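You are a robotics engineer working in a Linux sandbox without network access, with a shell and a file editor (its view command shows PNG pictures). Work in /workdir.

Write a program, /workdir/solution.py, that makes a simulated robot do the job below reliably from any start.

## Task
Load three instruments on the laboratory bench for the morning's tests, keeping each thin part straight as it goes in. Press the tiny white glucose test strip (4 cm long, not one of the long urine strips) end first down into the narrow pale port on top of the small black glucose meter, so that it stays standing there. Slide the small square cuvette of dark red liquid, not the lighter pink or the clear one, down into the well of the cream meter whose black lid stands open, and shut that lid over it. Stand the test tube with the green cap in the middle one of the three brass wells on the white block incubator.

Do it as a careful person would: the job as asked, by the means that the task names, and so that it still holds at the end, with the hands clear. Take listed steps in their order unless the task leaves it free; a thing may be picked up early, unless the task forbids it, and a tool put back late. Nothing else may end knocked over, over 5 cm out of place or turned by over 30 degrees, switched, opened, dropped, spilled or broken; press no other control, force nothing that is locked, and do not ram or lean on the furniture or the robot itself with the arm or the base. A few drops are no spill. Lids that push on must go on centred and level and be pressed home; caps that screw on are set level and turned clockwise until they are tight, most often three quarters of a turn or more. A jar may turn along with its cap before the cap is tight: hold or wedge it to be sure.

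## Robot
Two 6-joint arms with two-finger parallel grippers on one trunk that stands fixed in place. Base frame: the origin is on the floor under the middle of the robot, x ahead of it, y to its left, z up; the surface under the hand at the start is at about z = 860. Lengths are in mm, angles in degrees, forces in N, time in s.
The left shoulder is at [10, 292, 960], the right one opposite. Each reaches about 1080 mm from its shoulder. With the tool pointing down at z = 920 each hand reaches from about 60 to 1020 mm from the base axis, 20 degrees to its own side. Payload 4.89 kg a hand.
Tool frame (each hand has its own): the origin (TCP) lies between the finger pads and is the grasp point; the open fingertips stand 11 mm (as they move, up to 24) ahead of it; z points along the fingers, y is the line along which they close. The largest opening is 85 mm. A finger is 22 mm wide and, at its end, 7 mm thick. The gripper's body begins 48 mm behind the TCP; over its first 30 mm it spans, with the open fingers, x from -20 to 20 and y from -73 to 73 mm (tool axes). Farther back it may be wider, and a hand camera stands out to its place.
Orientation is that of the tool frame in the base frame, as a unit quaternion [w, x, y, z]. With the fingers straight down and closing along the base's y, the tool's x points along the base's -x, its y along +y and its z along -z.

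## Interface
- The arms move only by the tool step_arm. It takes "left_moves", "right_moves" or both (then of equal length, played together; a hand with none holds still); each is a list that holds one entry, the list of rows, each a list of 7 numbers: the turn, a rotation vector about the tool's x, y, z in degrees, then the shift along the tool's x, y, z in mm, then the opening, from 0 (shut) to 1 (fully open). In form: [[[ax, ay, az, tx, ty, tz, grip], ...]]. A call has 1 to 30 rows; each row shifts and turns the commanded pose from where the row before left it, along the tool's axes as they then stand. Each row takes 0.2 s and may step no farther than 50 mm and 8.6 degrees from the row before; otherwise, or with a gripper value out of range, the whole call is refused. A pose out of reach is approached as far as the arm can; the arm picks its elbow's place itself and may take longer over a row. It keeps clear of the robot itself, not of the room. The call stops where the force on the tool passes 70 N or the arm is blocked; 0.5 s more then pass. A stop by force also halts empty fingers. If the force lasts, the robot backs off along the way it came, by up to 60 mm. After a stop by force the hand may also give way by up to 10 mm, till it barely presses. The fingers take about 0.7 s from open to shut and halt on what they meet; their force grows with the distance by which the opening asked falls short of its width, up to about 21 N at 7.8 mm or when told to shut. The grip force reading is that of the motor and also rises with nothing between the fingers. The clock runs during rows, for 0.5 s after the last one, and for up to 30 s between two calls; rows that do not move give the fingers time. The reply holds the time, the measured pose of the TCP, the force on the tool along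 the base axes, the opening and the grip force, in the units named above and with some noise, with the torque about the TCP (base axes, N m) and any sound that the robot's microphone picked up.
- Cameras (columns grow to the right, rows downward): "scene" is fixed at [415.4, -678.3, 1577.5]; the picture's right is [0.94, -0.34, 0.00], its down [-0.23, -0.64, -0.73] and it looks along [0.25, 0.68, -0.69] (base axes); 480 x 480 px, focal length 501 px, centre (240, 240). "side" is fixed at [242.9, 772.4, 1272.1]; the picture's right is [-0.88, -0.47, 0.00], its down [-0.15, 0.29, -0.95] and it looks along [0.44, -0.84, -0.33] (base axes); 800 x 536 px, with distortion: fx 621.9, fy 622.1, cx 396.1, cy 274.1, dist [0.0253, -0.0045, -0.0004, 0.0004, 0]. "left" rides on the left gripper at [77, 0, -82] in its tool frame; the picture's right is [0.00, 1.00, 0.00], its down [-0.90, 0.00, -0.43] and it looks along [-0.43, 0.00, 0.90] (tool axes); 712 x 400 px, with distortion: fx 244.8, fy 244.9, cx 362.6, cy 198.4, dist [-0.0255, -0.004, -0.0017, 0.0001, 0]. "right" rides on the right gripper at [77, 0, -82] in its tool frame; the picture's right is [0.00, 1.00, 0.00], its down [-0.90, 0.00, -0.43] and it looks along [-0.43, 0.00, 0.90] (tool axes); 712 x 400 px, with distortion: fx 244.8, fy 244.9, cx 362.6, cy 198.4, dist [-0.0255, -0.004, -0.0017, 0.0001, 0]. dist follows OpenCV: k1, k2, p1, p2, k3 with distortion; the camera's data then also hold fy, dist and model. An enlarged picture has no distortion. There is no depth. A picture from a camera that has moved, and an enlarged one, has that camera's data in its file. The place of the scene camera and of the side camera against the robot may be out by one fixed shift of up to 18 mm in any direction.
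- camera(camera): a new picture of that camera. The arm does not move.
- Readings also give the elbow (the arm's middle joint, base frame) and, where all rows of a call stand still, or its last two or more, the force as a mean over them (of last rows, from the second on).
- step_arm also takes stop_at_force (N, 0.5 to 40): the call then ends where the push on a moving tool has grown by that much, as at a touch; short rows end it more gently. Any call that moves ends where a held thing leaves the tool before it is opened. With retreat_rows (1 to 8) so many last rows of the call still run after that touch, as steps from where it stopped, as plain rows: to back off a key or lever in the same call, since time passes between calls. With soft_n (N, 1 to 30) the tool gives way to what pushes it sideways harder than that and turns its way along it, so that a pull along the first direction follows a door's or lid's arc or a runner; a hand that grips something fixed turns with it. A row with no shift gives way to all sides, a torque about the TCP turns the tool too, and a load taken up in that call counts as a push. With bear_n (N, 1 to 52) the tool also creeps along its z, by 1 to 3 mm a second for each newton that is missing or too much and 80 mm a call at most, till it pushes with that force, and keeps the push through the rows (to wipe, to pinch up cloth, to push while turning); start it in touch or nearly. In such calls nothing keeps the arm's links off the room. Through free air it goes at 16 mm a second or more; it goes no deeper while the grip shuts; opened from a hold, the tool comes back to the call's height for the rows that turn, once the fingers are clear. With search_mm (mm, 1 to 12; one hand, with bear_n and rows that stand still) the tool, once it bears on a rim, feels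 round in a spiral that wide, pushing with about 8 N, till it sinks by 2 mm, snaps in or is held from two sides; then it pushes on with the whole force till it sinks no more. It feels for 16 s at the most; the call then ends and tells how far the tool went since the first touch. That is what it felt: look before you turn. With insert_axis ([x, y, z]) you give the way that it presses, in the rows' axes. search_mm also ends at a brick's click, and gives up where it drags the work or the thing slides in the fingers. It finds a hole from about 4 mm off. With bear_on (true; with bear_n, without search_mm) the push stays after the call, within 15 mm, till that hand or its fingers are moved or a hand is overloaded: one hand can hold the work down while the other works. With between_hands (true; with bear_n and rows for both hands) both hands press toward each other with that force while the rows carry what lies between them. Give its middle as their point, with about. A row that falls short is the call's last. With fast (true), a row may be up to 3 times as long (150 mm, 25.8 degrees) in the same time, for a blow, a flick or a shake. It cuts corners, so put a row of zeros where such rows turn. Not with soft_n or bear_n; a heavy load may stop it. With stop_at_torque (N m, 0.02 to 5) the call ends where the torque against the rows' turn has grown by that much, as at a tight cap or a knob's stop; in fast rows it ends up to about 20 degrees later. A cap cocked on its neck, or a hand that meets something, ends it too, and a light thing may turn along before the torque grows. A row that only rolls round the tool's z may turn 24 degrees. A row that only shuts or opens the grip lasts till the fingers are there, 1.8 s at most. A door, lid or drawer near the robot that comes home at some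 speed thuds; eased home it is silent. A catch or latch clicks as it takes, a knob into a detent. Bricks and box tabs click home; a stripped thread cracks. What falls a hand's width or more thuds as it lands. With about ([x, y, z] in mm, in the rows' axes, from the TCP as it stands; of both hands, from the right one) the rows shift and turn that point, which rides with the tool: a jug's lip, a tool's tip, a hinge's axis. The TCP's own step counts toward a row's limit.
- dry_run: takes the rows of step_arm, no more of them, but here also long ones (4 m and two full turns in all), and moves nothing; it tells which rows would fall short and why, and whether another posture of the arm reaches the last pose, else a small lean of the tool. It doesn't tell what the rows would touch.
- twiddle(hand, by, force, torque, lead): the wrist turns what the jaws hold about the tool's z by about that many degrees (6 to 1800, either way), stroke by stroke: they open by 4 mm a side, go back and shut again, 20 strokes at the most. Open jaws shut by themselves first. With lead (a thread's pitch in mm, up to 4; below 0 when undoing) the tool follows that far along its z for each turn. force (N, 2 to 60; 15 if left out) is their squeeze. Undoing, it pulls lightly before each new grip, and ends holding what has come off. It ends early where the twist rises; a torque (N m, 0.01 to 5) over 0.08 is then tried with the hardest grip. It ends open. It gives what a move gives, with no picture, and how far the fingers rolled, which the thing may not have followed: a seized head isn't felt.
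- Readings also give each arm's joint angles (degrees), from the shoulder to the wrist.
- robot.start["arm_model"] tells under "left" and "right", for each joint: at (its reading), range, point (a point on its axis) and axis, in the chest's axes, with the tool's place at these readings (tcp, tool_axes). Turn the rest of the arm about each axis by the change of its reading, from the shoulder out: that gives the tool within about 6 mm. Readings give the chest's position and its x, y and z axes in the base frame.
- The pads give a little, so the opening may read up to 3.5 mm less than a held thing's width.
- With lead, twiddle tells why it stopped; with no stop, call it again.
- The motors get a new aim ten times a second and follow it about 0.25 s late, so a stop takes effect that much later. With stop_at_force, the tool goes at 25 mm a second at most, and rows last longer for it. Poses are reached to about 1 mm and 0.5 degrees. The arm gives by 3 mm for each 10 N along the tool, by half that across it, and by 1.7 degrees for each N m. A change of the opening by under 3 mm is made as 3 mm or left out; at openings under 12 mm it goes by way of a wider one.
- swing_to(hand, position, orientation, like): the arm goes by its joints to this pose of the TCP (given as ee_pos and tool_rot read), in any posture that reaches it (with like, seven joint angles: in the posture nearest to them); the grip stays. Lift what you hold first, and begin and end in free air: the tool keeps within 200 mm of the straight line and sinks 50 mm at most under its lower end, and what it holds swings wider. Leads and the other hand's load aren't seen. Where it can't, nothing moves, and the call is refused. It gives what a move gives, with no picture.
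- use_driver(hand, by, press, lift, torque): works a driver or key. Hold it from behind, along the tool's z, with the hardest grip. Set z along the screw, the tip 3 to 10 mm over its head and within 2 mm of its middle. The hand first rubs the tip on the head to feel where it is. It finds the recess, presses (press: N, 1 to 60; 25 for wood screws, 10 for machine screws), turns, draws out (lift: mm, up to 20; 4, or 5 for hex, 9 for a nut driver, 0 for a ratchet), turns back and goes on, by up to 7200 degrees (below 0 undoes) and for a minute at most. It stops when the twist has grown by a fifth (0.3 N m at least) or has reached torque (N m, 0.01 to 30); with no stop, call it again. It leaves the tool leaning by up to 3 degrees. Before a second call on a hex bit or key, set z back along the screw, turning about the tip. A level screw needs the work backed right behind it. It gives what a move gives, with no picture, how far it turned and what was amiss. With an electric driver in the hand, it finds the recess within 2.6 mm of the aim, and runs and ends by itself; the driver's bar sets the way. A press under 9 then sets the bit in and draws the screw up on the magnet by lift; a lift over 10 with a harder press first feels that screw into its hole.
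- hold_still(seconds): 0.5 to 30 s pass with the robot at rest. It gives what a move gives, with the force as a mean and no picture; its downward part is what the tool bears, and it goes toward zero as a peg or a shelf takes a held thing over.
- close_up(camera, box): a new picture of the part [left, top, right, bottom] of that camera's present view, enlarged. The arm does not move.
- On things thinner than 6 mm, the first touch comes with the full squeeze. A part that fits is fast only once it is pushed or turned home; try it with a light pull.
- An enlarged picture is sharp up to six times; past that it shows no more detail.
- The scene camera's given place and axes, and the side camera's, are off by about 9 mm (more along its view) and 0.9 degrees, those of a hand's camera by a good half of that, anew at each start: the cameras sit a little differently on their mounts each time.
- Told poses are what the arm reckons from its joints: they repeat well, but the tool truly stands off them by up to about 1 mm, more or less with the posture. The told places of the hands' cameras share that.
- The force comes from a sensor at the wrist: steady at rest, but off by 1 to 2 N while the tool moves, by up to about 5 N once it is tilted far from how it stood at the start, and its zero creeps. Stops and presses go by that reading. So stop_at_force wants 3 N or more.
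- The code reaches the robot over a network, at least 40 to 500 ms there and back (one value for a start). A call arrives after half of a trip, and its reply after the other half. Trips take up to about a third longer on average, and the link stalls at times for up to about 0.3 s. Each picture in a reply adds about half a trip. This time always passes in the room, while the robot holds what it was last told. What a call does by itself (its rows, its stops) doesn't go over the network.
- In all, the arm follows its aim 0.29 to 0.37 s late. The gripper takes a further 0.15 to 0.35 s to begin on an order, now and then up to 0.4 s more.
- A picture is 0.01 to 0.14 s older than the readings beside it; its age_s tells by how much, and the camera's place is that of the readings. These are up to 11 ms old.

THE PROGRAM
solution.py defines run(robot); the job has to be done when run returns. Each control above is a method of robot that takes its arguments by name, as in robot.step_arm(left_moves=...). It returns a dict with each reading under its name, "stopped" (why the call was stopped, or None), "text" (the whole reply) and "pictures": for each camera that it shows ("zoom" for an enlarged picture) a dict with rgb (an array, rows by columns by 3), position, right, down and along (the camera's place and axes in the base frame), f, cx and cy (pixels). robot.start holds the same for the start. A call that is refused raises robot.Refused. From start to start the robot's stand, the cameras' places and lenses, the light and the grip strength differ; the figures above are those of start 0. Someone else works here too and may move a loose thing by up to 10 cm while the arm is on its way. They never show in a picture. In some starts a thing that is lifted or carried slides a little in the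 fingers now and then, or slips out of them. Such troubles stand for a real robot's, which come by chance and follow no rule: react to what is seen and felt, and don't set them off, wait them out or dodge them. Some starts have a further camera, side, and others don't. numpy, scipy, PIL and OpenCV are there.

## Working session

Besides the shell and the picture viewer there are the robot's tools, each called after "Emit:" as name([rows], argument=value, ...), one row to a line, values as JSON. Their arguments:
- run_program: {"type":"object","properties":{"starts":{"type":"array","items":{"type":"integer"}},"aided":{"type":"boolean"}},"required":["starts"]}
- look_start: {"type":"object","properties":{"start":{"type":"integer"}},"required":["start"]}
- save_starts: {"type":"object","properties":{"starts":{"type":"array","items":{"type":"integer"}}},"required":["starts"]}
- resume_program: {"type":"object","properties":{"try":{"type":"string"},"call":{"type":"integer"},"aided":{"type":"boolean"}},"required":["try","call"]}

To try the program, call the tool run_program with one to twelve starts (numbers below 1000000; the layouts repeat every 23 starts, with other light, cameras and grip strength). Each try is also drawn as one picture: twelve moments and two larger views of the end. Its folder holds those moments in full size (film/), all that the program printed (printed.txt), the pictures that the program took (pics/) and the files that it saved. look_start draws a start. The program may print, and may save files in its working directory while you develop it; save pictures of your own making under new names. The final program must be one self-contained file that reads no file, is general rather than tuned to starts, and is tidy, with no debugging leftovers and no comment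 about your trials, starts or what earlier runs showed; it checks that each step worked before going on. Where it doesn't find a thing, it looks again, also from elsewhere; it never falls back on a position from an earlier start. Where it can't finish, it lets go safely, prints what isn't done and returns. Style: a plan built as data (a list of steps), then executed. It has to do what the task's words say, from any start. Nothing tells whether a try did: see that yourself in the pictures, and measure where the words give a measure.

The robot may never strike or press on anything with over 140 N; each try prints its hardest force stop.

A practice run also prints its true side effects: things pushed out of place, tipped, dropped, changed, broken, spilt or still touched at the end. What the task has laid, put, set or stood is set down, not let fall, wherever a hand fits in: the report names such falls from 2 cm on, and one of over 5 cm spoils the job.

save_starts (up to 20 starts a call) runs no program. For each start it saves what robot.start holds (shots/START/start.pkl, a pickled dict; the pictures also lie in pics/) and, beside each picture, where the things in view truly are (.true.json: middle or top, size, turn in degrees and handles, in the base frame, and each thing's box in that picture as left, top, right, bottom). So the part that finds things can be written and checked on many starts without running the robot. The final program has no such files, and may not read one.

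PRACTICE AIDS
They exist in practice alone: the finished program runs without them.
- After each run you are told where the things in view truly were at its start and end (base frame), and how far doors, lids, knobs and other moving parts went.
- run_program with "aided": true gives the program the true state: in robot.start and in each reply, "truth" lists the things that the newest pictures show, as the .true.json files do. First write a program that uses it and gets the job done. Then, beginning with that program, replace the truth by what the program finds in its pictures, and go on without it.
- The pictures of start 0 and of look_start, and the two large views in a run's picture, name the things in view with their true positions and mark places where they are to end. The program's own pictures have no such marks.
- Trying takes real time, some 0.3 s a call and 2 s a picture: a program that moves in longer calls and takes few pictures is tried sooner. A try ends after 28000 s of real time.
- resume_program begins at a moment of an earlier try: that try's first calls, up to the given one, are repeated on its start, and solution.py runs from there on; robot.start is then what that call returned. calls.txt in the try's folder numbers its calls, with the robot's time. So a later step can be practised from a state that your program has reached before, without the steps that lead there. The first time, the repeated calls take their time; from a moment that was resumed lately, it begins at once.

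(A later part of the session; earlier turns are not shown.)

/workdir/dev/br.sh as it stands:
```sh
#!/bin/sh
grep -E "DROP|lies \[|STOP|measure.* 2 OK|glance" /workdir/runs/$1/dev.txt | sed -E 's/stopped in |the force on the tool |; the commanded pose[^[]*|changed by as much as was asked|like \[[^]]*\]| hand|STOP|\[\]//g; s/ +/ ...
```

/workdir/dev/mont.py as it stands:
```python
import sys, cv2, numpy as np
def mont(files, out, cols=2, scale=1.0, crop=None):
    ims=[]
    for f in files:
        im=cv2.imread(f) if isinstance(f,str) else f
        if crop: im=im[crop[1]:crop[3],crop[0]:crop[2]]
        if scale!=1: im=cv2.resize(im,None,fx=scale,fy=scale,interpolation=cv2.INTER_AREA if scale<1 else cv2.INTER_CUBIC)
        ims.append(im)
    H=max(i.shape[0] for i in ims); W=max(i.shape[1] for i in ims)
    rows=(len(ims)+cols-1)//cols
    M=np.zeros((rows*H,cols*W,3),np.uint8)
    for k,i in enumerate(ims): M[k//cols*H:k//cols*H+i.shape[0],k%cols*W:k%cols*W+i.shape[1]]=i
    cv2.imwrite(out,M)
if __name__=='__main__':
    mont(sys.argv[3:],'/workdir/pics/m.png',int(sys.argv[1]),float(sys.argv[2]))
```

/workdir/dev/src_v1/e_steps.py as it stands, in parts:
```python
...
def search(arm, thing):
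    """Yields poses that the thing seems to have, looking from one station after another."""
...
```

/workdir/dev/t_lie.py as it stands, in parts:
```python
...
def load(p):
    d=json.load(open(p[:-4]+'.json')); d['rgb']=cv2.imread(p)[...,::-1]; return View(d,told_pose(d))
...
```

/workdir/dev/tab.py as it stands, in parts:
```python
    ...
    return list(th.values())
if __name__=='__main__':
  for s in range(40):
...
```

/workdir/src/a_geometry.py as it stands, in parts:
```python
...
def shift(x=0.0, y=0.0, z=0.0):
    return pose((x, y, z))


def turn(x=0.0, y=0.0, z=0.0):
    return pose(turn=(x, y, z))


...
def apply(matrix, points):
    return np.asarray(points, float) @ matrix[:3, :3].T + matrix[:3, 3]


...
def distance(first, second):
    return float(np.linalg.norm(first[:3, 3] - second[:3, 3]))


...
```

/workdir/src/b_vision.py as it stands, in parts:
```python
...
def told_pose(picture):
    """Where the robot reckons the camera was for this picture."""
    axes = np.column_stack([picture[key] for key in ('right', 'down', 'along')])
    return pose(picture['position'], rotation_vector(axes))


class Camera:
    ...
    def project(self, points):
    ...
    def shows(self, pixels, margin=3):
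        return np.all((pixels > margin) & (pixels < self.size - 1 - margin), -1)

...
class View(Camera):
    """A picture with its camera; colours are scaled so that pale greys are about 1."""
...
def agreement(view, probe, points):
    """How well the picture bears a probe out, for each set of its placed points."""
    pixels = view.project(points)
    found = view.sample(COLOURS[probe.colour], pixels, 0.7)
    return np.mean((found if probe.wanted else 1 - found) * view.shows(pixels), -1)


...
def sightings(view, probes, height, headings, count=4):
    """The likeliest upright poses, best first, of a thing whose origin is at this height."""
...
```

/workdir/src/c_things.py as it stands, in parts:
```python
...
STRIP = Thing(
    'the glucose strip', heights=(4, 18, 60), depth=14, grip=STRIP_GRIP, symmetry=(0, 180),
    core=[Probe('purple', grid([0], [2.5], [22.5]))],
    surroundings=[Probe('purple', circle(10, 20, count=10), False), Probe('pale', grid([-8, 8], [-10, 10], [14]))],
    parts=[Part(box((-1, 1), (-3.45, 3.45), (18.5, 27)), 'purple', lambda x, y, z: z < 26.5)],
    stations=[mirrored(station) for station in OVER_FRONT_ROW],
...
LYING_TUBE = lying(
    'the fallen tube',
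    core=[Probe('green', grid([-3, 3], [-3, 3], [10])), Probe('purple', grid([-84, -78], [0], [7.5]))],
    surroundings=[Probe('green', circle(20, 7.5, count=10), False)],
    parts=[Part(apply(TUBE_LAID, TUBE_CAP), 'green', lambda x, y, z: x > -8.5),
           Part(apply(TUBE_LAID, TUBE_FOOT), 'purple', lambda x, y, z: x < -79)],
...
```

Emit:
run_program(starts=[8,9,10,11], aided=true)

```text
start 8: the program ran to its end; ended at 766 s after 881 calls; force stops 0; side effects: reagent was dropped, not set down; picture: runs/048_start8/film.png
truly, at the start (base frame, mm): glucose strip middle [640.0, -380.0, 884.0], turned -90.0 degrees; glucose meter strip port top [560.0, -420.0, 920.0], turned -90.0 degrees; sample cuvette middle [560.0, -60.0, 888.0], turned -90.0 degrees; haemoglobin meter cuvette well top [855.0, -80.0, 932.0], turned -90.0 degrees; haemoglobin meter lid middle [936.0, -80.0, 977.0], turned to 95.0 degrees (shut 0.0, open 95.0); reagent tube middle [550.0, 450.0, 915.0], turned -90.0 degrees; block incubator middle well top [855.0, 150.0, 948.0], turned -90.0 degrees; blood tube middle [570.0, 160.0, 915.0], turned -90.0 degrees; blood tube middle [530.0, 200.0, 915.0], turned -90.0 degrees; blood tube middle [570.0, 240.0, 915.0], turned -90.0 degrees; blood tube middle [530.0, 280.0, 915.0], turned -90.0 degrees; sample rack middle [550.0, 220.0, 885.0], turned -90.0 degrees; block incubator heat dial middle [718.0, 108.0, 919.0], turned to 0.0 degrees (shut 0.0, open 90.0); block incubator power switch middle [717.0, 205.0, 910.0], turned to -0.0 degrees (shut 0.0, open 24.0); sponge middle [550.0, -230.0, 876.0]; centrifuge timer dial middle [658.0, 344.0, 932.0], turned to 0.0 degrees (shut 0.0, open 120.0)
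truly, at the end (base frame, mm): glucose strip middle [598.0, -414.0, 861.0], turned -160.0 degrees; glucose meter strip port top [560.0, -420.0, 920.0], turned -90.0 degrees; sample cuvette middle [855.0, -80.0, 955.0], turned -90.0 degrees; haemoglobin meter cuvette well top [855.0, -80.0, 932.0], turned -90.0 degrees; haemoglobin meter lid middle [850.0, -80.0, 966.0], turned to -0.0 degrees (shut 0.0, open 95.0); reagent tube middle [632.0, 289.0, 867.0], turned -117.0 degrees; block incubator middle well top [855.0, 150.0, 948.0], turned -90.0 degrees; dropper cap middle [550.0, -510.0, 911.0], turned -90.0 degrees; balance tube middle [550.0, 490.0, 915.0], turned -90.0 degrees; control dropper middle [550.0, -510.0, 890.0], turned -90.0 degrees; urine test strip middle [540.0, -665.0, 883.0], turned 0.0 degrees; spore test vial middle [550.0, 410.0, 899.0], turned -90.0 degrees; urine test strip middle [540.0, -700.0, 883.0], turned 0.0 degrees; glucose meter middle [545.0, -420.0, 897.0], turned -90.0 degrees; work rack middle [550.0, 430.0, 880.0], turned -90.0 degrees; strip rest middle [540.0, -700.0, 871.0], turned -90.0 degrees
truly, parts that move: haemoglobin meter lid turns from 0 (shut) to 95 (open) degrees: 95 at the start, -0 to 95 on the way, -0 at the end; block incubator heat dial turns from 0 (shut) to 90 (open) degrees: 0 at the start, 0 to 0 on the way, 0 at the end; block incubator power switch turns from 0 (shut) to 24 (open) degrees: -0 at the start, -0 to -0 on the way, -0 at the end; centrifuge timer dial turns from 0 (shut) to 120 (open) degrees: 0 at the start, 0 to 0 on the way, 0 at the end; label printer power switch turns from 0 (shut) to 24 (open) degrees: -0 at the start, -0 to -0 on the way, -0 at the end; label printer print key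 slides from 0 (shut) to 2 (open) mm: -0 at the start, -0 to -0 on the way, -0 at the end; urine strip reader power switch turns from 0 (shut) to 24 (open) degrees: -0 at the start, -0 to -0 on the way, -0 at the end; urine strip reader start key slides from 0 (shut) to 2 (open) mm: -0 at the start, -0 to -0 on the way, -0 at the end
Setback: dropped on purpose.
Setback: the glucose strip was not found.
Setback: the glucose strip was not found.
Setback: dropped on purpose.
Setback: dropped on purpose.
Setback: the green-capped tube was not found.
Setback: the green-capped tube was not found.
Not done: press the strip into the glucose meter (the glucose strip was not found).
Not done: stand the tube in the incubator (the green-capped tube was not found).

start 9: the program ran to its end; ended at 884 s after 708 calls; force stops 0; side effects: none; picture: runs/048_start9/film.png
truly, at the start (base frame, mm): glucose strip middle [690.0, -380.0, 884.0], turned -90.0 degrees; glucose meter strip port top [610.0, -420.0, 920.0], turned -90.0 degrees; sample cuvette middle [610.0, -60.0, 888.0], turned -90.0 degrees; haemoglobin meter cuvette well top [905.0, -80.0, 932.0], turned -90.0 degrees; haemoglobin meter lid middle [986.0, -80.0, 977.0], turned to 95.0 degrees (shut 0.0, open 95.0); reagent tube middle [600.0, 450.0, 915.0], turned -90.0 degrees; block incubator middle well top [905.0, 150.0, 948.0], turned -90.0 degrees; blood tube middle [580.0, 200.0, 915.0], turned -90.0 degrees; blood tube middle [620.0, 160.0, 915.0], turned -90.0 degrees; blood tube middle [620.0, 240.0, 915.0], turned -90.0 degrees; blood tube middle [580.0, 280.0, 915.0], turned -90.0 degrees; sample rack middle [600.0, 220.0, 885.0], turned -90.0 degrees; centrifuge timer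 dial middle [708.0, 344.0, 932.0], turned to 0.0 degrees (shut 0.0, open 120.0); block incubator power switch middle [767.0, 205.0, 910.0], turned to -0.0 degrees (shut 0.0, open 24.0); block incubator heat dial middle [768.0, 108.0, 919.0], turned to 0.0 degrees (shut 0.0, open 90.0); blank cuvette middle [610.0, -20.0, 888.0], turned -90.0 degrees
truly, at the end (base frame, mm): glucose strip middle [643.0, -412.0, 861.0], turned -173.0 degrees; glucose meter strip port top [610.0, -420.0, 920.0], turned -90.0 degrees; sample cuvette middle [905.0, -80.0, 955.0], turned 89.0 degrees; haemoglobin meter cuvette well top [905.0, -81.0, 932.0], turned -90.0 degrees; haemoglobin meter lid middle [900.0, -81.0, 966.0], turned to -0.0 degrees (shut 0.0, open 95.0); reagent tube middle [712.0, 277.0, 867.0], turned 94.0 degrees; block incubator middle well top [905.0, 150.0, 948.0], turned -90.0 degrees; balance tube middle [600.0, 490.0, 915.0], turned -90.0 degrees; dropper cap middle [600.0, -510.0, 911.0], turned -90.0 degrees; control dropper middle [600.0, -510.0, 890.0], turned -90.0 degrees; urine test strip middle [590.0, -665.0, 883.0], turned 0.0 degrees; spore test vial middle [600.0, 410.0, 899.0], turned -90.0 degrees; urine test strip middle [590.0, -700.0, 883.0], turned 0.0 degrees; glucose meter middle [595.0, -420.0, 897.0], turned -90.0 degrees; work rack middle [600.0, 430.0, 880.0], turned -90.0 degrees; strip rest middle [590.0, -700.0, 871.0], turned -90.0 degrees
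truly, parts that move: haemoglobin meter lid turns from 0 (shut) to 95 (open) degrees: 95 at the start, -0 to 95 on the way, -0 at the end; centrifuge timer dial turns from 0 (shut) to 120 (open) degrees: 0 at the start, 0 to 0 on the way, 0 at the end; block incubator power switch turns from 0 (shut) to 24 (open) degrees: -0 at the start, -0 to -0 on the way, -0 at the end; block incubator heat dial turns from 0 (shut) to 90 (open) degrees: 0 at the start, 0 to 0 on the way, 0 at the end; label printer power switch turns from 0 (shut) to 24 (open) degrees: -0 at the start, -0 to -0 on the way, -0 at the end; label printer print key slides from 0 (shut) to 2 (open) mm: -0 at the start, -0 to -0 on the way, -0 at the end; urine strip reader power switch turns from 0 (shut) to 24 (open) degrees: -0 at the start, -0 to -0 on the way, -0 at the end; urine strip reader start key slides from 0 (shut) to 2 (open) mm: -0 at the start, -0 to -0 on the way, -0 at the end
Setback: dropped on purpose.
Setback: the glucose strip was not found.
Setback: the glucose strip was not found.
Setback: dropped on purpose.
Setback: the fingers did not close on the fallen cuvette.
Setback: dropped on purpose.
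Setback: the green-capped tube was not found.
Setback: the green-capped tube was not found.
Not done: press the strip into the glucose meter (the glucose strip was not found).
Not done: stand the tube in the incubator (the green-capped tube was not found).

start 10: the program ran to its end; ended at 827 s after 935 calls; force stops 0; side effects: none; picture: runs/048_start10/film.png
truly, at the start (base frame, mm): glucose strip middle [640.0, -430.0, 884.0], turned -90.0 degrees; glucose meter strip port top [560.0, -470.0, 920.0], turned -90.0 degrees; sample cuvette middle [560.0, -110.0, 888.0], turned -90.0 degrees; haemoglobin meter cuvette well top [855.0, -130.0, 932.0], turned -90.0 degrees; haemoglobin meter lid middle [936.0, -130.0, 977.0], turned to 95.0 degrees (shut 0.0, open 95.0); reagent tube middle [550.0, 400.0, 915.0], turned -90.0 degrees; block incubator middle well top [855.0, 100.0, 948.0], turned -90.0 degrees; blood tube middle [530.0, 150.0, 915.0], turned -90.0 degrees; blood tube middle [530.0, 230.0, 915.0], turned -90.0 degrees; blood tube middle [570.0, 190.0, 915.0], turned -90.0 degrees; blood tube middle [570.0, 110.0, 915.0], turned -90.0 degrees; sample rack middle [550.0, 170.0, 885.0], turned -90.0 degrees; centrifuge timer dial middle [658.0, 294.0, 932.0], turned to 0.0 degrees (shut 0.0, open 120.0); spore test vial middle [550.0, 360.0, 899.0], turned -90.0 degrees; control cuvette middle [560.0, -150.0, 888.0], turned -90.0 degrees; sponge middle [550.0, -280.0, 876.0]
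truly, at the end (base frame, mm): glucose strip middle [604.0, -429.0, 871.0], turned 108.0 degrees; glucose meter strip port top [560.0, -470.0, 920.0], turned -90.0 degrees; sample cuvette middle [856.0, -131.0, 955.0], turned 0.0 degrees; haemoglobin meter cuvette well top [855.0, -130.0, 932.0], turned -90.0 degrees; haemoglobin meter lid middle [850.0, -130.0, 966.0], turned to -0.0 degrees (shut 0.0, open 95.0); reagent tube middle [716.0, 216.0, 867.0], turned 103.0 degrees; block incubator middle well top [855.0, 100.0, 948.0], turned -90.0 degrees; dropper cap middle [550.0, -560.0, 911.0], turned -90.0 degrees; balance tube middle [550.0, 440.0, 915.0], turned -90.0 degrees; control dropper middle [550.0, -560.0, 890.0], turned -90.0 degrees; glucose meter middle [545.0, -470.0, 897.0], turned -90.0 degrees; urine test strip middle [540.0, -715.0, 883.0], turned 0.0 degrees; spore test vial middle [550.0, 360.0, 899.0], turned -90.0 degrees; urine test strip middle [540.0, -750.0, 883.0], turned 0.0 degrees; work rack middle [550.0, 380.0, 880.0], turned -90.0 degrees; strip rest middle [540.0, -750.0, 871.0], turned -90.0 degrees
truly, parts that move: haemoglobin meter lid turns from 0 (shut) to 95 (open) degrees: 95 at the start, -0 to 95 on the way, -0 at the end; centrifuge timer dial turns from 0 (shut) to 120 (open) degrees: 0 at the start, 0 to 0 on the way, 0 at the end; microscope photo key slides from 0 (shut) to 2 (open) mm: -0 at the start, -0 to -0 on the way, -0 at the end; label printer print key slides from 0 (shut) to 2 (open) mm: -0 at the start, -0 to -0 on the way, -0 at the end; label printer power switch turns from 0 (shut) to 24 (open) degrees: -0 at the start, -0 to -0 on the way, -0 at the end; urine strip reader power switch turns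 from 0 (shut) to 24 (open) degrees: -0 at the start, -0 to -0 on the way, -0 at the end; urine strip reader start key slides from 0 (shut) to 2 (open) mm: -0 at the start, -0 to -0 on the way, -0 at the end; urine strip reader tray slides from 0 (shut) to 135 (open) mm: 0 at the start, 0 to 0 on the way, 0 at the end
Setback: dropped on purpose.
Setback: the glucose strip was not found.
Setback: the glucose strip was not found.
Setback: dropped on purpose.
Setback: dropped on purpose.
Setback: the green-capped tube was not found.
Setback: the green-capped tube was not found.
Not done: press the strip into the glucose meter (the glucose strip was not found).
Not done: stand the tube in the incubator (the green-capped tube was not found).

start 11: the program ran to its end; ended at 736 s after 638 calls; force stops 0; side effects: cuvette was dropped, not set down; reagent was dropped, not set down; picture: runs/048_start11/film.png
truly, at the start (base frame, mm): glucose strip middle [640.0, -380.0, 884.0], turned -90.0 degrees; glucose meter strip port top [560.0, -420.0, 920.0], turned -90.0 degrees; sample cuvette middle [560.0, -60.0, 888.0], turned -90.0 degrees; haemoglobin meter cuvette well top [855.0, -80.0, 932.0], turned -90.0 degrees; haemoglobin meter lid middle [936.0, -80.0, 977.0], turned to 95.0 degrees (shut 0.0, open 95.0); reagent tube middle [550.0, 450.0, 915.0], turned -90.0 degrees; block incubator middle well top [855.0, 150.0, 948.0], turned -90.0 degrees; sealed specimen pot middle [848.0, -327.0, 1357.0], turned -85.0 degrees; glucose meter middle [545.0, -420.0, 897.0], turned -90.0 degrees; sealed specimen pot middle [848.0, -415.0, 1357.0], turned -99.0 degrees; sealed specimen pot middle [848.0, -241.0, 1357.0], turned -86.0 degrees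; blood tube middle [530.0, 200.0, 915.0], turned -90.0 degrees; dropper cap middle [550.0, -510.0, 911.0], turned -90.0 degrees; sponge middle [550.0, -230.0, 876.0]; strip canister middle [840.0, -165.0, 1382.0], turned -88.0 degrees; label printer print key middle [750.0, -350.0, 937.0], slid to -0.0 (shut 0.0, open 2.0)
truly, at the end (base frame, mm): glucose strip middle [560.0, -421.0, 940.0], turned 90.0 degrees; glucose meter strip port top [560.0, -420.0, 920.0], turned -90.0 degrees; sample cuvette middle [855.0, -81.0, 955.0], turned 180.0 degrees; haemoglobin meter cuvette well top [855.0, -80.0, 932.0], turned -90.0 degrees; haemoglobin meter lid middle [850.0, -80.0, 966.0], turned to -0.0 degrees (shut 0.0, open 95.0); reagent tube middle [642.0, 147.0, 885.0], turned -69.0 degrees; block incubator middle well top [855.0, 150.0, 948.0], turned -90.0 degrees; dropper cap middle [550.0, -510.0, 911.0], turned -90.0 degrees; balance tube middle [550.0, 490.0, 915.0], turned -90.0 degrees; control dropper middle [550.0, -510.0, 890.0], turned -90.0 degrees; urine test strip middle [540.0, -665.0, 883.0], turned 0.0 degrees; spore test vial middle [550.0, 410.0, 899.0], turned -90.0 degrees; urine test strip middle [540.0, -700.0, 883.0], turned 0.0 degrees; glucose meter middle [545.0, -420.0, 897.0], turned -90.0 degrees; work rack middle [550.0, 430.0, 880.0], turned -90.0 degrees; strip rest middle [540.0, -700.0, 871.0], turned -90.0 degrees
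truly, parts that move: haemoglobin meter lid turns from 0 (shut) to 95 (open) degrees: 95 at the start, -0 to 95 on the way, -0 at the end; label printer print key slides from 0 (shut) to 2 (open) mm: -0 at the start, -0 to -0 on the way, -0 at the end; label printer power switch turns from 0 (shut) to 24 (open) degrees: -0 at the start, -0 to -0 on the way, -0 at the end; urine strip reader power switch turns from 0 (shut) to 24 (open) degrees: -0 at the start, -0 to -0 on the way, -0 at the end; urine strip reader start key slides from 0 (shut) to 2 (open) mm: -0 at the start, -0 to -0 on the way, -0 at the end; urine strip reader tray slides from 0 (shut) to 135 (open) mm: 0 at the start, 0 to 0 on the way, 0 at the end; haemoglobin meter zero key slides from 0 (shut) to 2 (open) mm: -0 at the start, -0 to -0 on the way, -0 at the end; haemoglobin meter power switch turns from 0 (shut) to 24 (open) degrees: -0 at the start, -0 to -0 on the way, -0 at the end
Setback: dropped on purpose.
Setback: the fingers did not close on the fallen strip.
Setback: the fingers did not close on the fallen strip.
Setback: dropped on purpose.
Setback: dropped on purpose.
Setback: the green-capped tube was not found.
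Setback: the green-capped tube was not found.
Not done: stand the tube in the incubator (the green-capped tube was not found).
```

```bash
cd /workdir; ls runs/048_start8/pics | head -8; ls runs/048_start8/pics | wc -l; ls runs/048_start8/pics | grep -E "(right|left).png" | tr '\n' ' '; sed -n 13,60p dev/lib.py; for s in 8 9 10 11; do grep -E "DROP|lies \[" runs/048_start$s/dev.txt | sed -E 's/ +/ /g' | paste - -; done
```

```text
000_left.json
000_left.png
000_right.json
000_right.png
000_scene.json
000_scene.png
000_side.json
000_side.png
1252
000_left.png 000_right.png 017_right.png 032_right.png 066_right.png 079_right.png 105_right.png 140_right.png 161_right.png 183_right.png 235_right.png 275_right.png 318_right.png 339_right.png 368_right.png 388_right.png 422_right.png 463_right.png 498_right.png 537_right.png 562_right.png 574_right.png 590_right.png 611_right.png 675_left.png 687_left.png 710_left.png 722_left.png 736_left.png 745_left.png 759_left.png 773_left.png 786_left.png 797_left.png 811_left.png 821_left.png 844_left.png 856_left.png 870_left.png 882_left.png 893_left.png 906_left.png 916_left.png def told(p):
    T=np.eye(4); T[:3]=np.column_stack([p[k] for k in('right','down','along','position')]); T[:3,:3]=Rotation.from_matrix(T[:3,:3]).as_matrix(); return T
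def fview(run,name):
    e=log(run)[name]; s=int(run.split('start')[1]); return View(e['pic'],told(e['pic'])@np.load(f'/workdir/dev/fm_{e["hand"][0]}{s}.npy'))
def draw(view,parts,placed,col=(255,255,0),im=None,probes=()):
    if im is None: im=np.clip(view.rgb[...,::-1]*170,0,255).astype(np.uint8).copy()
    for l in outlines([view],parts,placed):
        for p in view.project(apply(placed,l.points)): cv2.circle(im,tuple(int(v) for v in p*16),12,col,-1,cv2.LINE_AA,4)
    for pr in probes:
        for p in view.project(apply(placed,pr.points)): cv2.circle(im,tuple(int(v) for v in p),3,(0,255,0) if pr.wanted else (0,0,255),1)
    return im
TRUE={STRIP.name:('glucose strip',-20),PORT.name:('glucose meter strip port',0),CUVETTE.name:('sample cuvette',-23),WELL.name:('haemoglobin meter cuvette well',0),TUBE.name:('reagent tube',-50),BRASS_WELL.name:('block incubator middle well',0)}
def place(e,th): n,dz=TRUE[th.name]; return tru(e,n)+[0,0,dz]
 66.5 DROP the glucose strip row 8 [ 540.4 -420.7 1000.4]	 66.5 lies [ 598. -414. 861.] (90, -160.0)
 482.1 DROP the dark red cuvette row 8 [ 554.9 -59.3 1049.7]	 482.1 lies [560. -61. 888.] (0, -90.0)
 614.5 DROP the green-capped tube row 13 [ 624.6 225. 1103.3]	 614.5 lies [632. 289. 867.] (89, -117.0)
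 72.5 DROP the glucose strip row 8 [ 589.9 -419.6 1000.5]	 72.5 lies [ 643. -412. 861.] (90, -173.0)
 394.0 DROP the dark red cuvette row 11 [ 815.5 -80.4 1031.8]	 394.0 lies [703. -24. 866.] (90, -111.0)
 725.8 DROP the green-capped tube row 13 [ 642.3 192.6 1104.4]	 725.8 lies [712. 277. 867.] (89, 94.0)
 60.0 DROP the glucose strip row 6 [ 639.7 -431.9 956.6]	 60.0 lies [ 604. -429. 871.] (118, 108.0)
 500.3 DROP the dark red cuvette row 7 [ 555.7 -110.4 1049.3]	 500.3 lies [ 481. -118. 866.] (90, 77.0)
 709.3 DROP the green-capped tube row 22 [ 847.8 98.6 1104.8]	 709.3 lies [716. 216. 867.] (89, 103.0)
 64.8 DROP the glucose strip row 8 [ 539.2 -421.1 1000.3]	 64.8 lies [ 454. -408. 861.] (90, 81.0)
 382.7 DROP the dark red cuvette row 8 [ 555.4 -61. 1049.8]	 382.7 lies [489. -82. 866.] (90, -50.0)
 602.7 DROP the green-capped tube row 20 [ 849.7 149.9 1106.7]	 602.7 lies [642. 147. 885.] (67, -69.0)
```

```bash
cd /workdir/dev; cat > wide.py <<'EOF'
from lib import *
import json,re
def wides(run,side,lo=0,hi=9999):
    for f in sorted(glob.glob(f'/workdir/runs/{run}/pics/*_{side}.png')):
        n=int(f.split('/')[-1].split('_')[0])
        if lo<=n<=hi:
            p=json.load(open(f[:-4]+'.json')); p['rgb']=cv2.imread(f)[...,::-1]; yield n,View(p,told_pose(p))
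def crop(n,v,pt,half,size=200):
    c=v.project(np.array(pt,float)); im=np.clip(v.rgb[...,::-1]*170,0,255).astype(np.uint8)
    if not v.shows(c): return None
    im=cv2.resize(cv2.getRectSubPix(im,(2*half,2*half),tuple(map(float,c))),(size,size),interpolation=cv2.INTER_CUBIC); cv2.putText(im,str(n),(3,16),0,.55,(0,0,255),2); return im
if __name__=='__main__':
    ims=[]
    for run,side,pt,lo,half,k in (('048_start8','right',(598,-414,861),60,36,5),('048_start9','right',(643,-412,861),50,36,5),('048_start10','right',(604,-429,871),50,36,5),('048_start8','left',(632,289,867),700,70,5),('048_start9','left',(712,277,867),600,70,5)):
        got=[c for c in (crop(n,v,pt,half) for n,v in wides(run,side,lo)) if c is not None][:k]; ims+=got+[np.zeros((200,200,3),np.uint8)]*(k-len(got))
    mont(ims,'/workdir/pics/m.png',5,1.0)
EOF
python3 wide.py
```

```text
(no output)
```

View /workdir/pics/m.png

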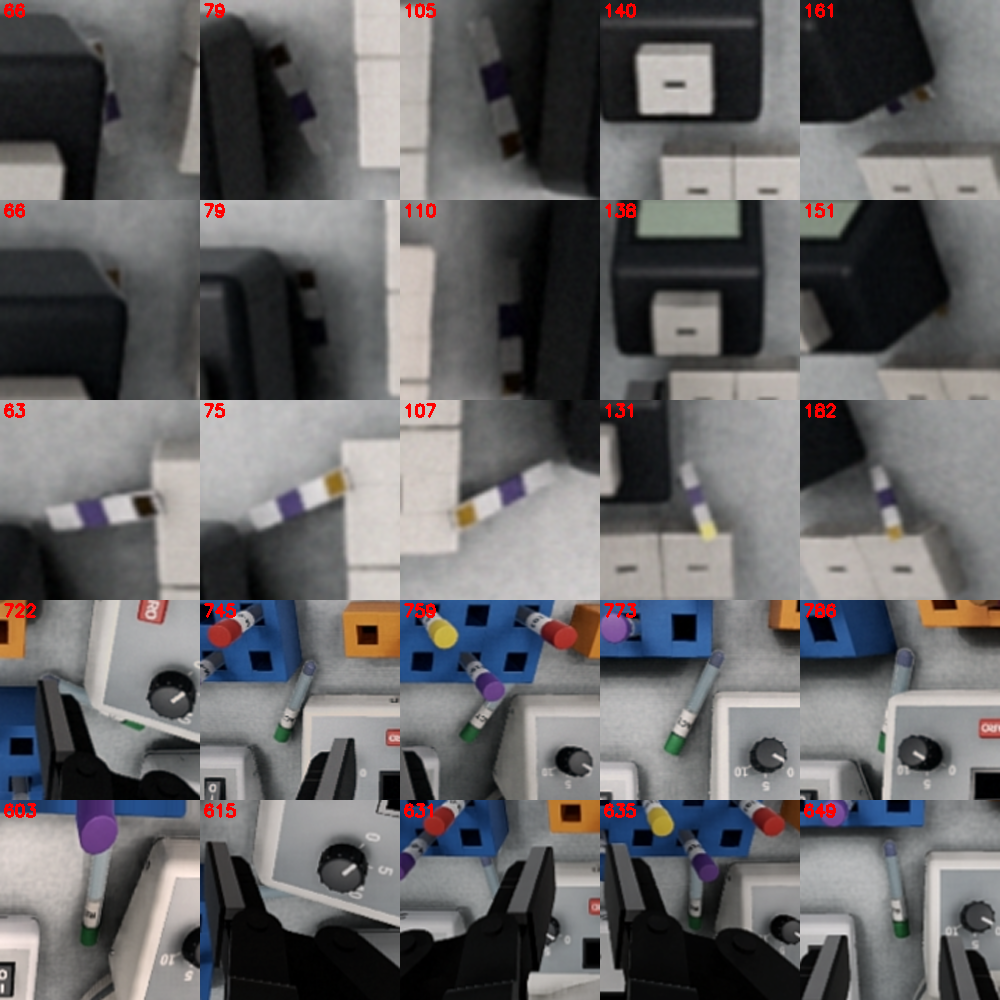

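```bash
cd /workdir/dev; cat > t_w2.py <<'EOF'
from wide import *
CASES=(('048_start8','right',(598,-414,860),-160,60,STRIP.fallen[0],3),('048_start9','right',(643,-412,860),-173,50,STRIP.fallen[0],3),('048_start10','right',(604,-429,869),108,50,STRIP.fallen[0],3),
 ('048_start8','left',(632,289,860),-117,700,LYING_TUBE,42),('048_start9','left',(712,277,860),94,600,LYING_TUBE,42),('048_start10','left',(716,216,860),103,700,LYING_TUBE,42))
for run,side,pt,yaw,lo,form,d in CASES:
    print(run,side)
    for n,v in list(wides(run,side,lo))[:9]:
        if not v.shows(v.project(np.array(pt,float))): continue
        best=[]
        for h in range(0,360,4):
          for dx,dy in product((-3,-1.5,0,1.5,3),repeat=2):
            P=shift(*pt)@shift(dx,dy)@turn(z=h)@shift(d)
            a=[float(agreement(v,p,apply(P,p.points))) for p in form.core+form.surroundings]; best.append((np.prod(np.array(a)+.05),h,a,P))
        _,h,a,P=max(best,key=lambda b:b[0])
        s=[round(float(np.linalg.norm((g-P)[:2,3]))) for g in sightings(v,form.core+form.surroundings,860,form.headings)]
        col=[v.rgb[tuple(np.round(v.project(apply(P,p.points[0])))[::-1].astype(int))] for p in (form.core+form.surroundings)[:2]]
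        if a[0]>0.05: print('  ',n,h,np.round(a,2),s,*col)
EOF
python3 t_w2.py; grep -E "fallen tube" ../runs/048_start{8,9,10}/dev.txt | sed -E 's/ +/ /g' | cut -c12-130 | head -20
```

```text
048_start8 right
   66 32 [1. 0. 1.] [] [0.1  0.09 0.15] [0.13 0.13 0.14]
   79 292 [1.   0.93 1.  ] [1] [0.12 0.08 0.18] [0.05 0.02 0.  ]
   105 276 [1. 1. 1.] [3] [0.09 0.07 0.11] [0.12 0.07 0.02]
   161 292 [1. 1. 1.] [0] [0.13 0.1  0.18] [0.29 0.21 0.09]
   183 284 [1. 1. 1.] [2] [0.1  0.08 0.16] [0.26 0.19 0.05]
   235 284 [1. 1. 1.] [2, 34] [0.08 0.05 0.11] [0.43 0.32 0.04]
   275 284 [1. 1. 1.] [718] [0.08 0.06 0.11] [0.32 0.22 0.06]
048_start9 right
   66 268 [0.07 0.   1.  ] [] [0.12 0.12 0.16] [0.65 0.66 0.67]
   110 56 [1. 0. 1.] [4] [0.03 0.02 0.07] [0.02 0.02 0.02]
   151 52 [0.09 0.   1.  ] [] [0.07 0.07 0.1 ] [0.06 0.07 0.09]
   165 300 [0.07 0.   1.  ] [] [0.13 0.13 0.14] [0.2  0.22 0.23]
   181 20 [0.21 0.   1.  ] [] [0.06 0.06 0.08] [0.16 0.15 0.16]
   198 8 [0.16 0.   1.  ] [] [0.1  0.1  0.12] [0.07 0.08 0.09]
048_start10 right
   63 180 [0.99 1.   1.  ] [6] [0.43 0.38 0.6 ] [0.18 0.1  0.01]
   75 192 [1. 1. 1.] [3] [0.45 0.39 0.65] [0.83 0.65 0.24]
   107 204 [1. 1. 1.] [2] [0.43 0.38 0.59] [0.88 0.7  0.35]
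   131 196 [1.   0.63 1.  ] [5] [0.5  0.44 0.64] [1.27 1.22 0.74]
   182 160 [0.15 0.55 0.91] [17] [0.36 0.35 0.39] [0.9 0.8 0.6]
   222 180 [1. 1. 1.] [10] [0.36 0.34 0.48] [0.45 0.34 0.18]
   257 200 [1. 1. 1.] [3, 297] [0.63 0.59 0.77] [1.03 0.84 0.34]
   295 244 [0.15 0.   0.9 ] [667, 742, 744, 725] [0.53 0.54 0.56] [0.83 0.84 0.85]
   342 0 [1. 0. 1.] [] [0.58 0.53 0.68] [0.69 0.71 0.71]
048_start8 left
   722 324 [0.51 0.   1.  ] [171, 149] [0.27 0.58 0.35] [0.49 0.5  0.51]
   745 332 [0.92 0.36 1.  ] [1, 164] [0.27 0.5  0.33] [0.54 0.56 0.71]
   759 336 [0.59 0.49 1.  ] [3] [0.32 0.45 0.36] [0.   0.02 0.1 ]
   773 332 [1.   0.39 1.  ] [1] [0.43 0.77 0.51] [0.63 0.63 0.76]
   786 332 [0.45 0.4  1.  ] [1, 166] [0.21 0.4  0.28] [0.54 0.56 0.71]
   797 332 [1.   0.11 1.  ] [7] [0.56 0.87 0.63] [0.34 0.55 0.85]
   811 332 [1.   0.19 1.  ] [9] [0.25 0.48 0.32] [0.48 0.5  0.6 ]
048_start9 left
   603 8 [0.86 1.   1.  ] [7] [0.15 0.37 0.2 ] [0.62 0.36 0.76]
   635 4 [0.62 1.   1.  ] [8] [0.1  0.24 0.14] [0.25 0.14 0.39]
   649 12 [0.55 0.   1.  ] [11] [0.14 0.37 0.2 ] [0.6  0.65 0.73]
   664 4 [0.83 0.02 0.99] [11] [0.13 0.35 0.19] [0.5  0.54 0.63]
048_start10 left
   886 8 [1.   0.07 1.  ] [204] [0.23 0.43 0.29] [0.52 0.56 0.74]
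_start8/dev.txt: 653.6 #148 spot fallen tube no q 0.39 err [-28.7 -29.83 60.5 ] yaw 52.6
_start8/dev.txt: 668.0 #149 spot fallen tube no q 0.38 err [-22.44 -39.32 60.52] yaw 28.2
_start8/dev.txt: 681.9 #152 spot fallen tube no q 0.44 err [-22.88 -49.63 60.52] yaw -23.4
_start8/dev.txt: 696.2 #154 spot fallen tube no q 0.44 err [ 3.01 -45.81 0.5 ] yaw 34.6
_start8/dev.txt: 696.2 #155 spot fallen tube no q 0.44 err [-15.14 -59.93 20.49] yaw 39.8
_start8/dev.txt: 714.3 #157 spot fallen tube no q 0.41 err [-28.05 -29.9 60.51] yaw 52.3
_start8/dev.txt: 727.3 #158 spot fallen tube no q 0.39 err [-24.29 -34.75 60.49] yaw 22.4
_start8/dev.txt: 741.0 #161 spot fallen tube no q 0.44 err [-22.68 -49.9 60.52] yaw -23.5
_start8/dev.txt: 755.1 #163 spot fallen tube no q 0.59 err [0.74 0.4 0.5 ] yaw -26.0
_start9/dev.txt: 769.8 #103 spot fallen tube OK q 0.63 err [-0.23 4.12 0.52] yaw 2.0
_start9/dev.txt: 769.8 #104 spot fallen tube no q 0.32 err [-13.9 -7.14 20.49] yaw 4.5
_start9/dev.txt: 793.2 #107 spot fallen tube OK q 0.98 err [-0.47 -1.52 0.58] yaw 8.3
_start9/dev.txt: 832.6 #110 spot fallen tube OK q 0.64 err [-0. 3.99 0.52] yaw 2.0
_start9/dev.txt: 832.6 #111 spot fallen tube no q 0.54 err [-18.96 -7.91 20.49] yaw 4.8
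```

```bash
cd /workdir/dev; cat > near.py <<'EOF'
import sys,re
for l in open(f'/workdir/runs/{sys.argv[1]}/dev.txt'):
    m=re.search(r'err \[(.*?)\]',l)
    if m and sys.argv[2] in l and sum(float(v)**2 for v in m.group(1).split()[:2])<150: print(re.sub(r'\s+',' ',l)[:130])
EOF
for s in 8 9 10; do echo $s; python3 near.py 048_start$s "fallen strip" | head -8; done; python3 near.py 048_start9 "fallen tube"|head; cat > t_w3.py <<'EOF'
from wide import *
ims=[]
for run,pt,lo,hi in (('048_start8',(598,-414,861),79,235),('048_start9',(643,-412,861),79,138),('048_start10',(604,-429,871),63,131),('048_start8',(632,289,867),745,786),('048_start9',(712,277,867),603,664)):
    Z=[(np.linalg.norm(v.project(np.array(pt,float))-v.size/2),n,v) for n,v in wides(run,'*zoom*',lo,hi)]
    seen=[]; 
    for d,n,v in sorted(Z,key=lambda z:z[0]):
        if len(seen)<3 and all(distance(v.place,s)>20 for s in seen):
            seen.append(v.place); im=np.clip(v.rgb[...,::-1]*170,0,255).astype(np.uint8).copy(); cv2.putText(im,str(n),(3,36),0,1.2,(0,0,255),3); ims.append(im)
mont(ims,'/workdir/pics/m.png',3,0.47)
EOF
ls ../runs/048_start8/pics | sed -n 40,42p; python3 t_w3.py
```

```text
8
 79.1 #13 spot fallen strip no q 0.32 err [ 6.97 6.49 34.9 ] yaw -69.8 
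 97.4 #14 spot fallen strip OK q 0.88 err [ 0.93 0.3 -0.13] yaw -70.0 
 97.4 #15 spot fallen strip no q 0.47 err [ 3.75 1.91 19.86] yaw -70.8 
 97.4 #16 spot fallen strip no q 0.29 err [ 6.25 2.8 34.9 ] yaw -73.8 
 116.5 #17 measure fallen strip 1 OK q 1.00 like [1.] err [ 1.14 -0.71 -0.71] yaw -69.8 
 118.3 #18 measure fallen strip 2 no q 0.38 like [1. 1.] err [ 1.24 -0.29 0.71] yaw -70.0 
 142.4 #26 spot fallen strip no q 0.60 err [ 2.01 -1.08 -0.11] yaw -68.2 
 153.7 #33 spot fallen strip OK q 1.00 err [ 1.05 -0.39 -0.11] yaw -70.0 
9
 86.6 #14 spot fallen strip OK q 0.72 err [ 0.08 -0.45 -0.09] yaw -83.1 
 86.6 #15 spot fallen strip no q 0.43 err [ 3.3 4.5 19.88] yaw -83.1 
 101.1 #16 measure fallen strip 1 OK q 0.83 like [1.] err [ 0.09 -0.93 -0.22] yaw -83.4 
 103.2 #17 measure fallen strip 2 no q 0.40 like [1. 0.] err [ 0.22 -0.54 0.91] yaw -83.3 
 112.6 #18 spot fallen strip OK q 0.70 err [ 0.1 1.15 -0.1 ] yaw -83.3 
 112.6 #19 spot fallen strip no q 0.19 err [ 3.57 -0.01 19.89] yaw -84.9 
 112.6 #20 spot fallen strip no q 0.28 err [ 7.14 -1.08 34.9 ] yaw -83.2 
 112.6 #21 spot fallen strip no q 0.33 err [ 3.29 1.78 22.44] yaw -83.0 
10
 70.6 #16 spot fallen strip no q 0.54 err [ -3.5 -3.13 -10.09] yaw -157.5 
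 70.6 #17 spot fallen strip no q 0.48 err [-0.94 -1.8 9.89] yaw -157.6 
 92.9 #23 spot fallen strip no q 0.57 err [ -3.07 0.22 -10.13] yaw -152.7 
 92.9 #24 spot fallen strip no q 0.26 err [-0.51 -2.53 9.88] yaw -150.7 
 92.9 #25 spot fallen strip no q 0.43 err [-1.58 2.65 -7.55] yaw -151.8 
 106.8 #31 spot fallen strip OK q 0.72 err [ 8.44 -1.21 -10.09] yaw -164.1 
 106.8 #32 spot fallen strip OK q 0.78 err [-3.17 0.01 9.9 ] yaw -164.1 
 106.8 #33 spot fallen strip OK q 0.91 err [-10.12 1.3 24.88] yaw -163.5 
 769.8 #103 spot fallen tube OK q 0.63 err [-0.23 4.12 0.52] yaw 2.0 
 793.2 #107 spot fallen tube OK q 0.98 err [-0.47 -1.52 0.58] yaw 8.3 
 832.6 #110 spot fallen tube OK q 0.64 err [-0. 3.99 0.52] yaw 2.0 
034_zoom.png
036_zoom.json
036_zoom.png
```

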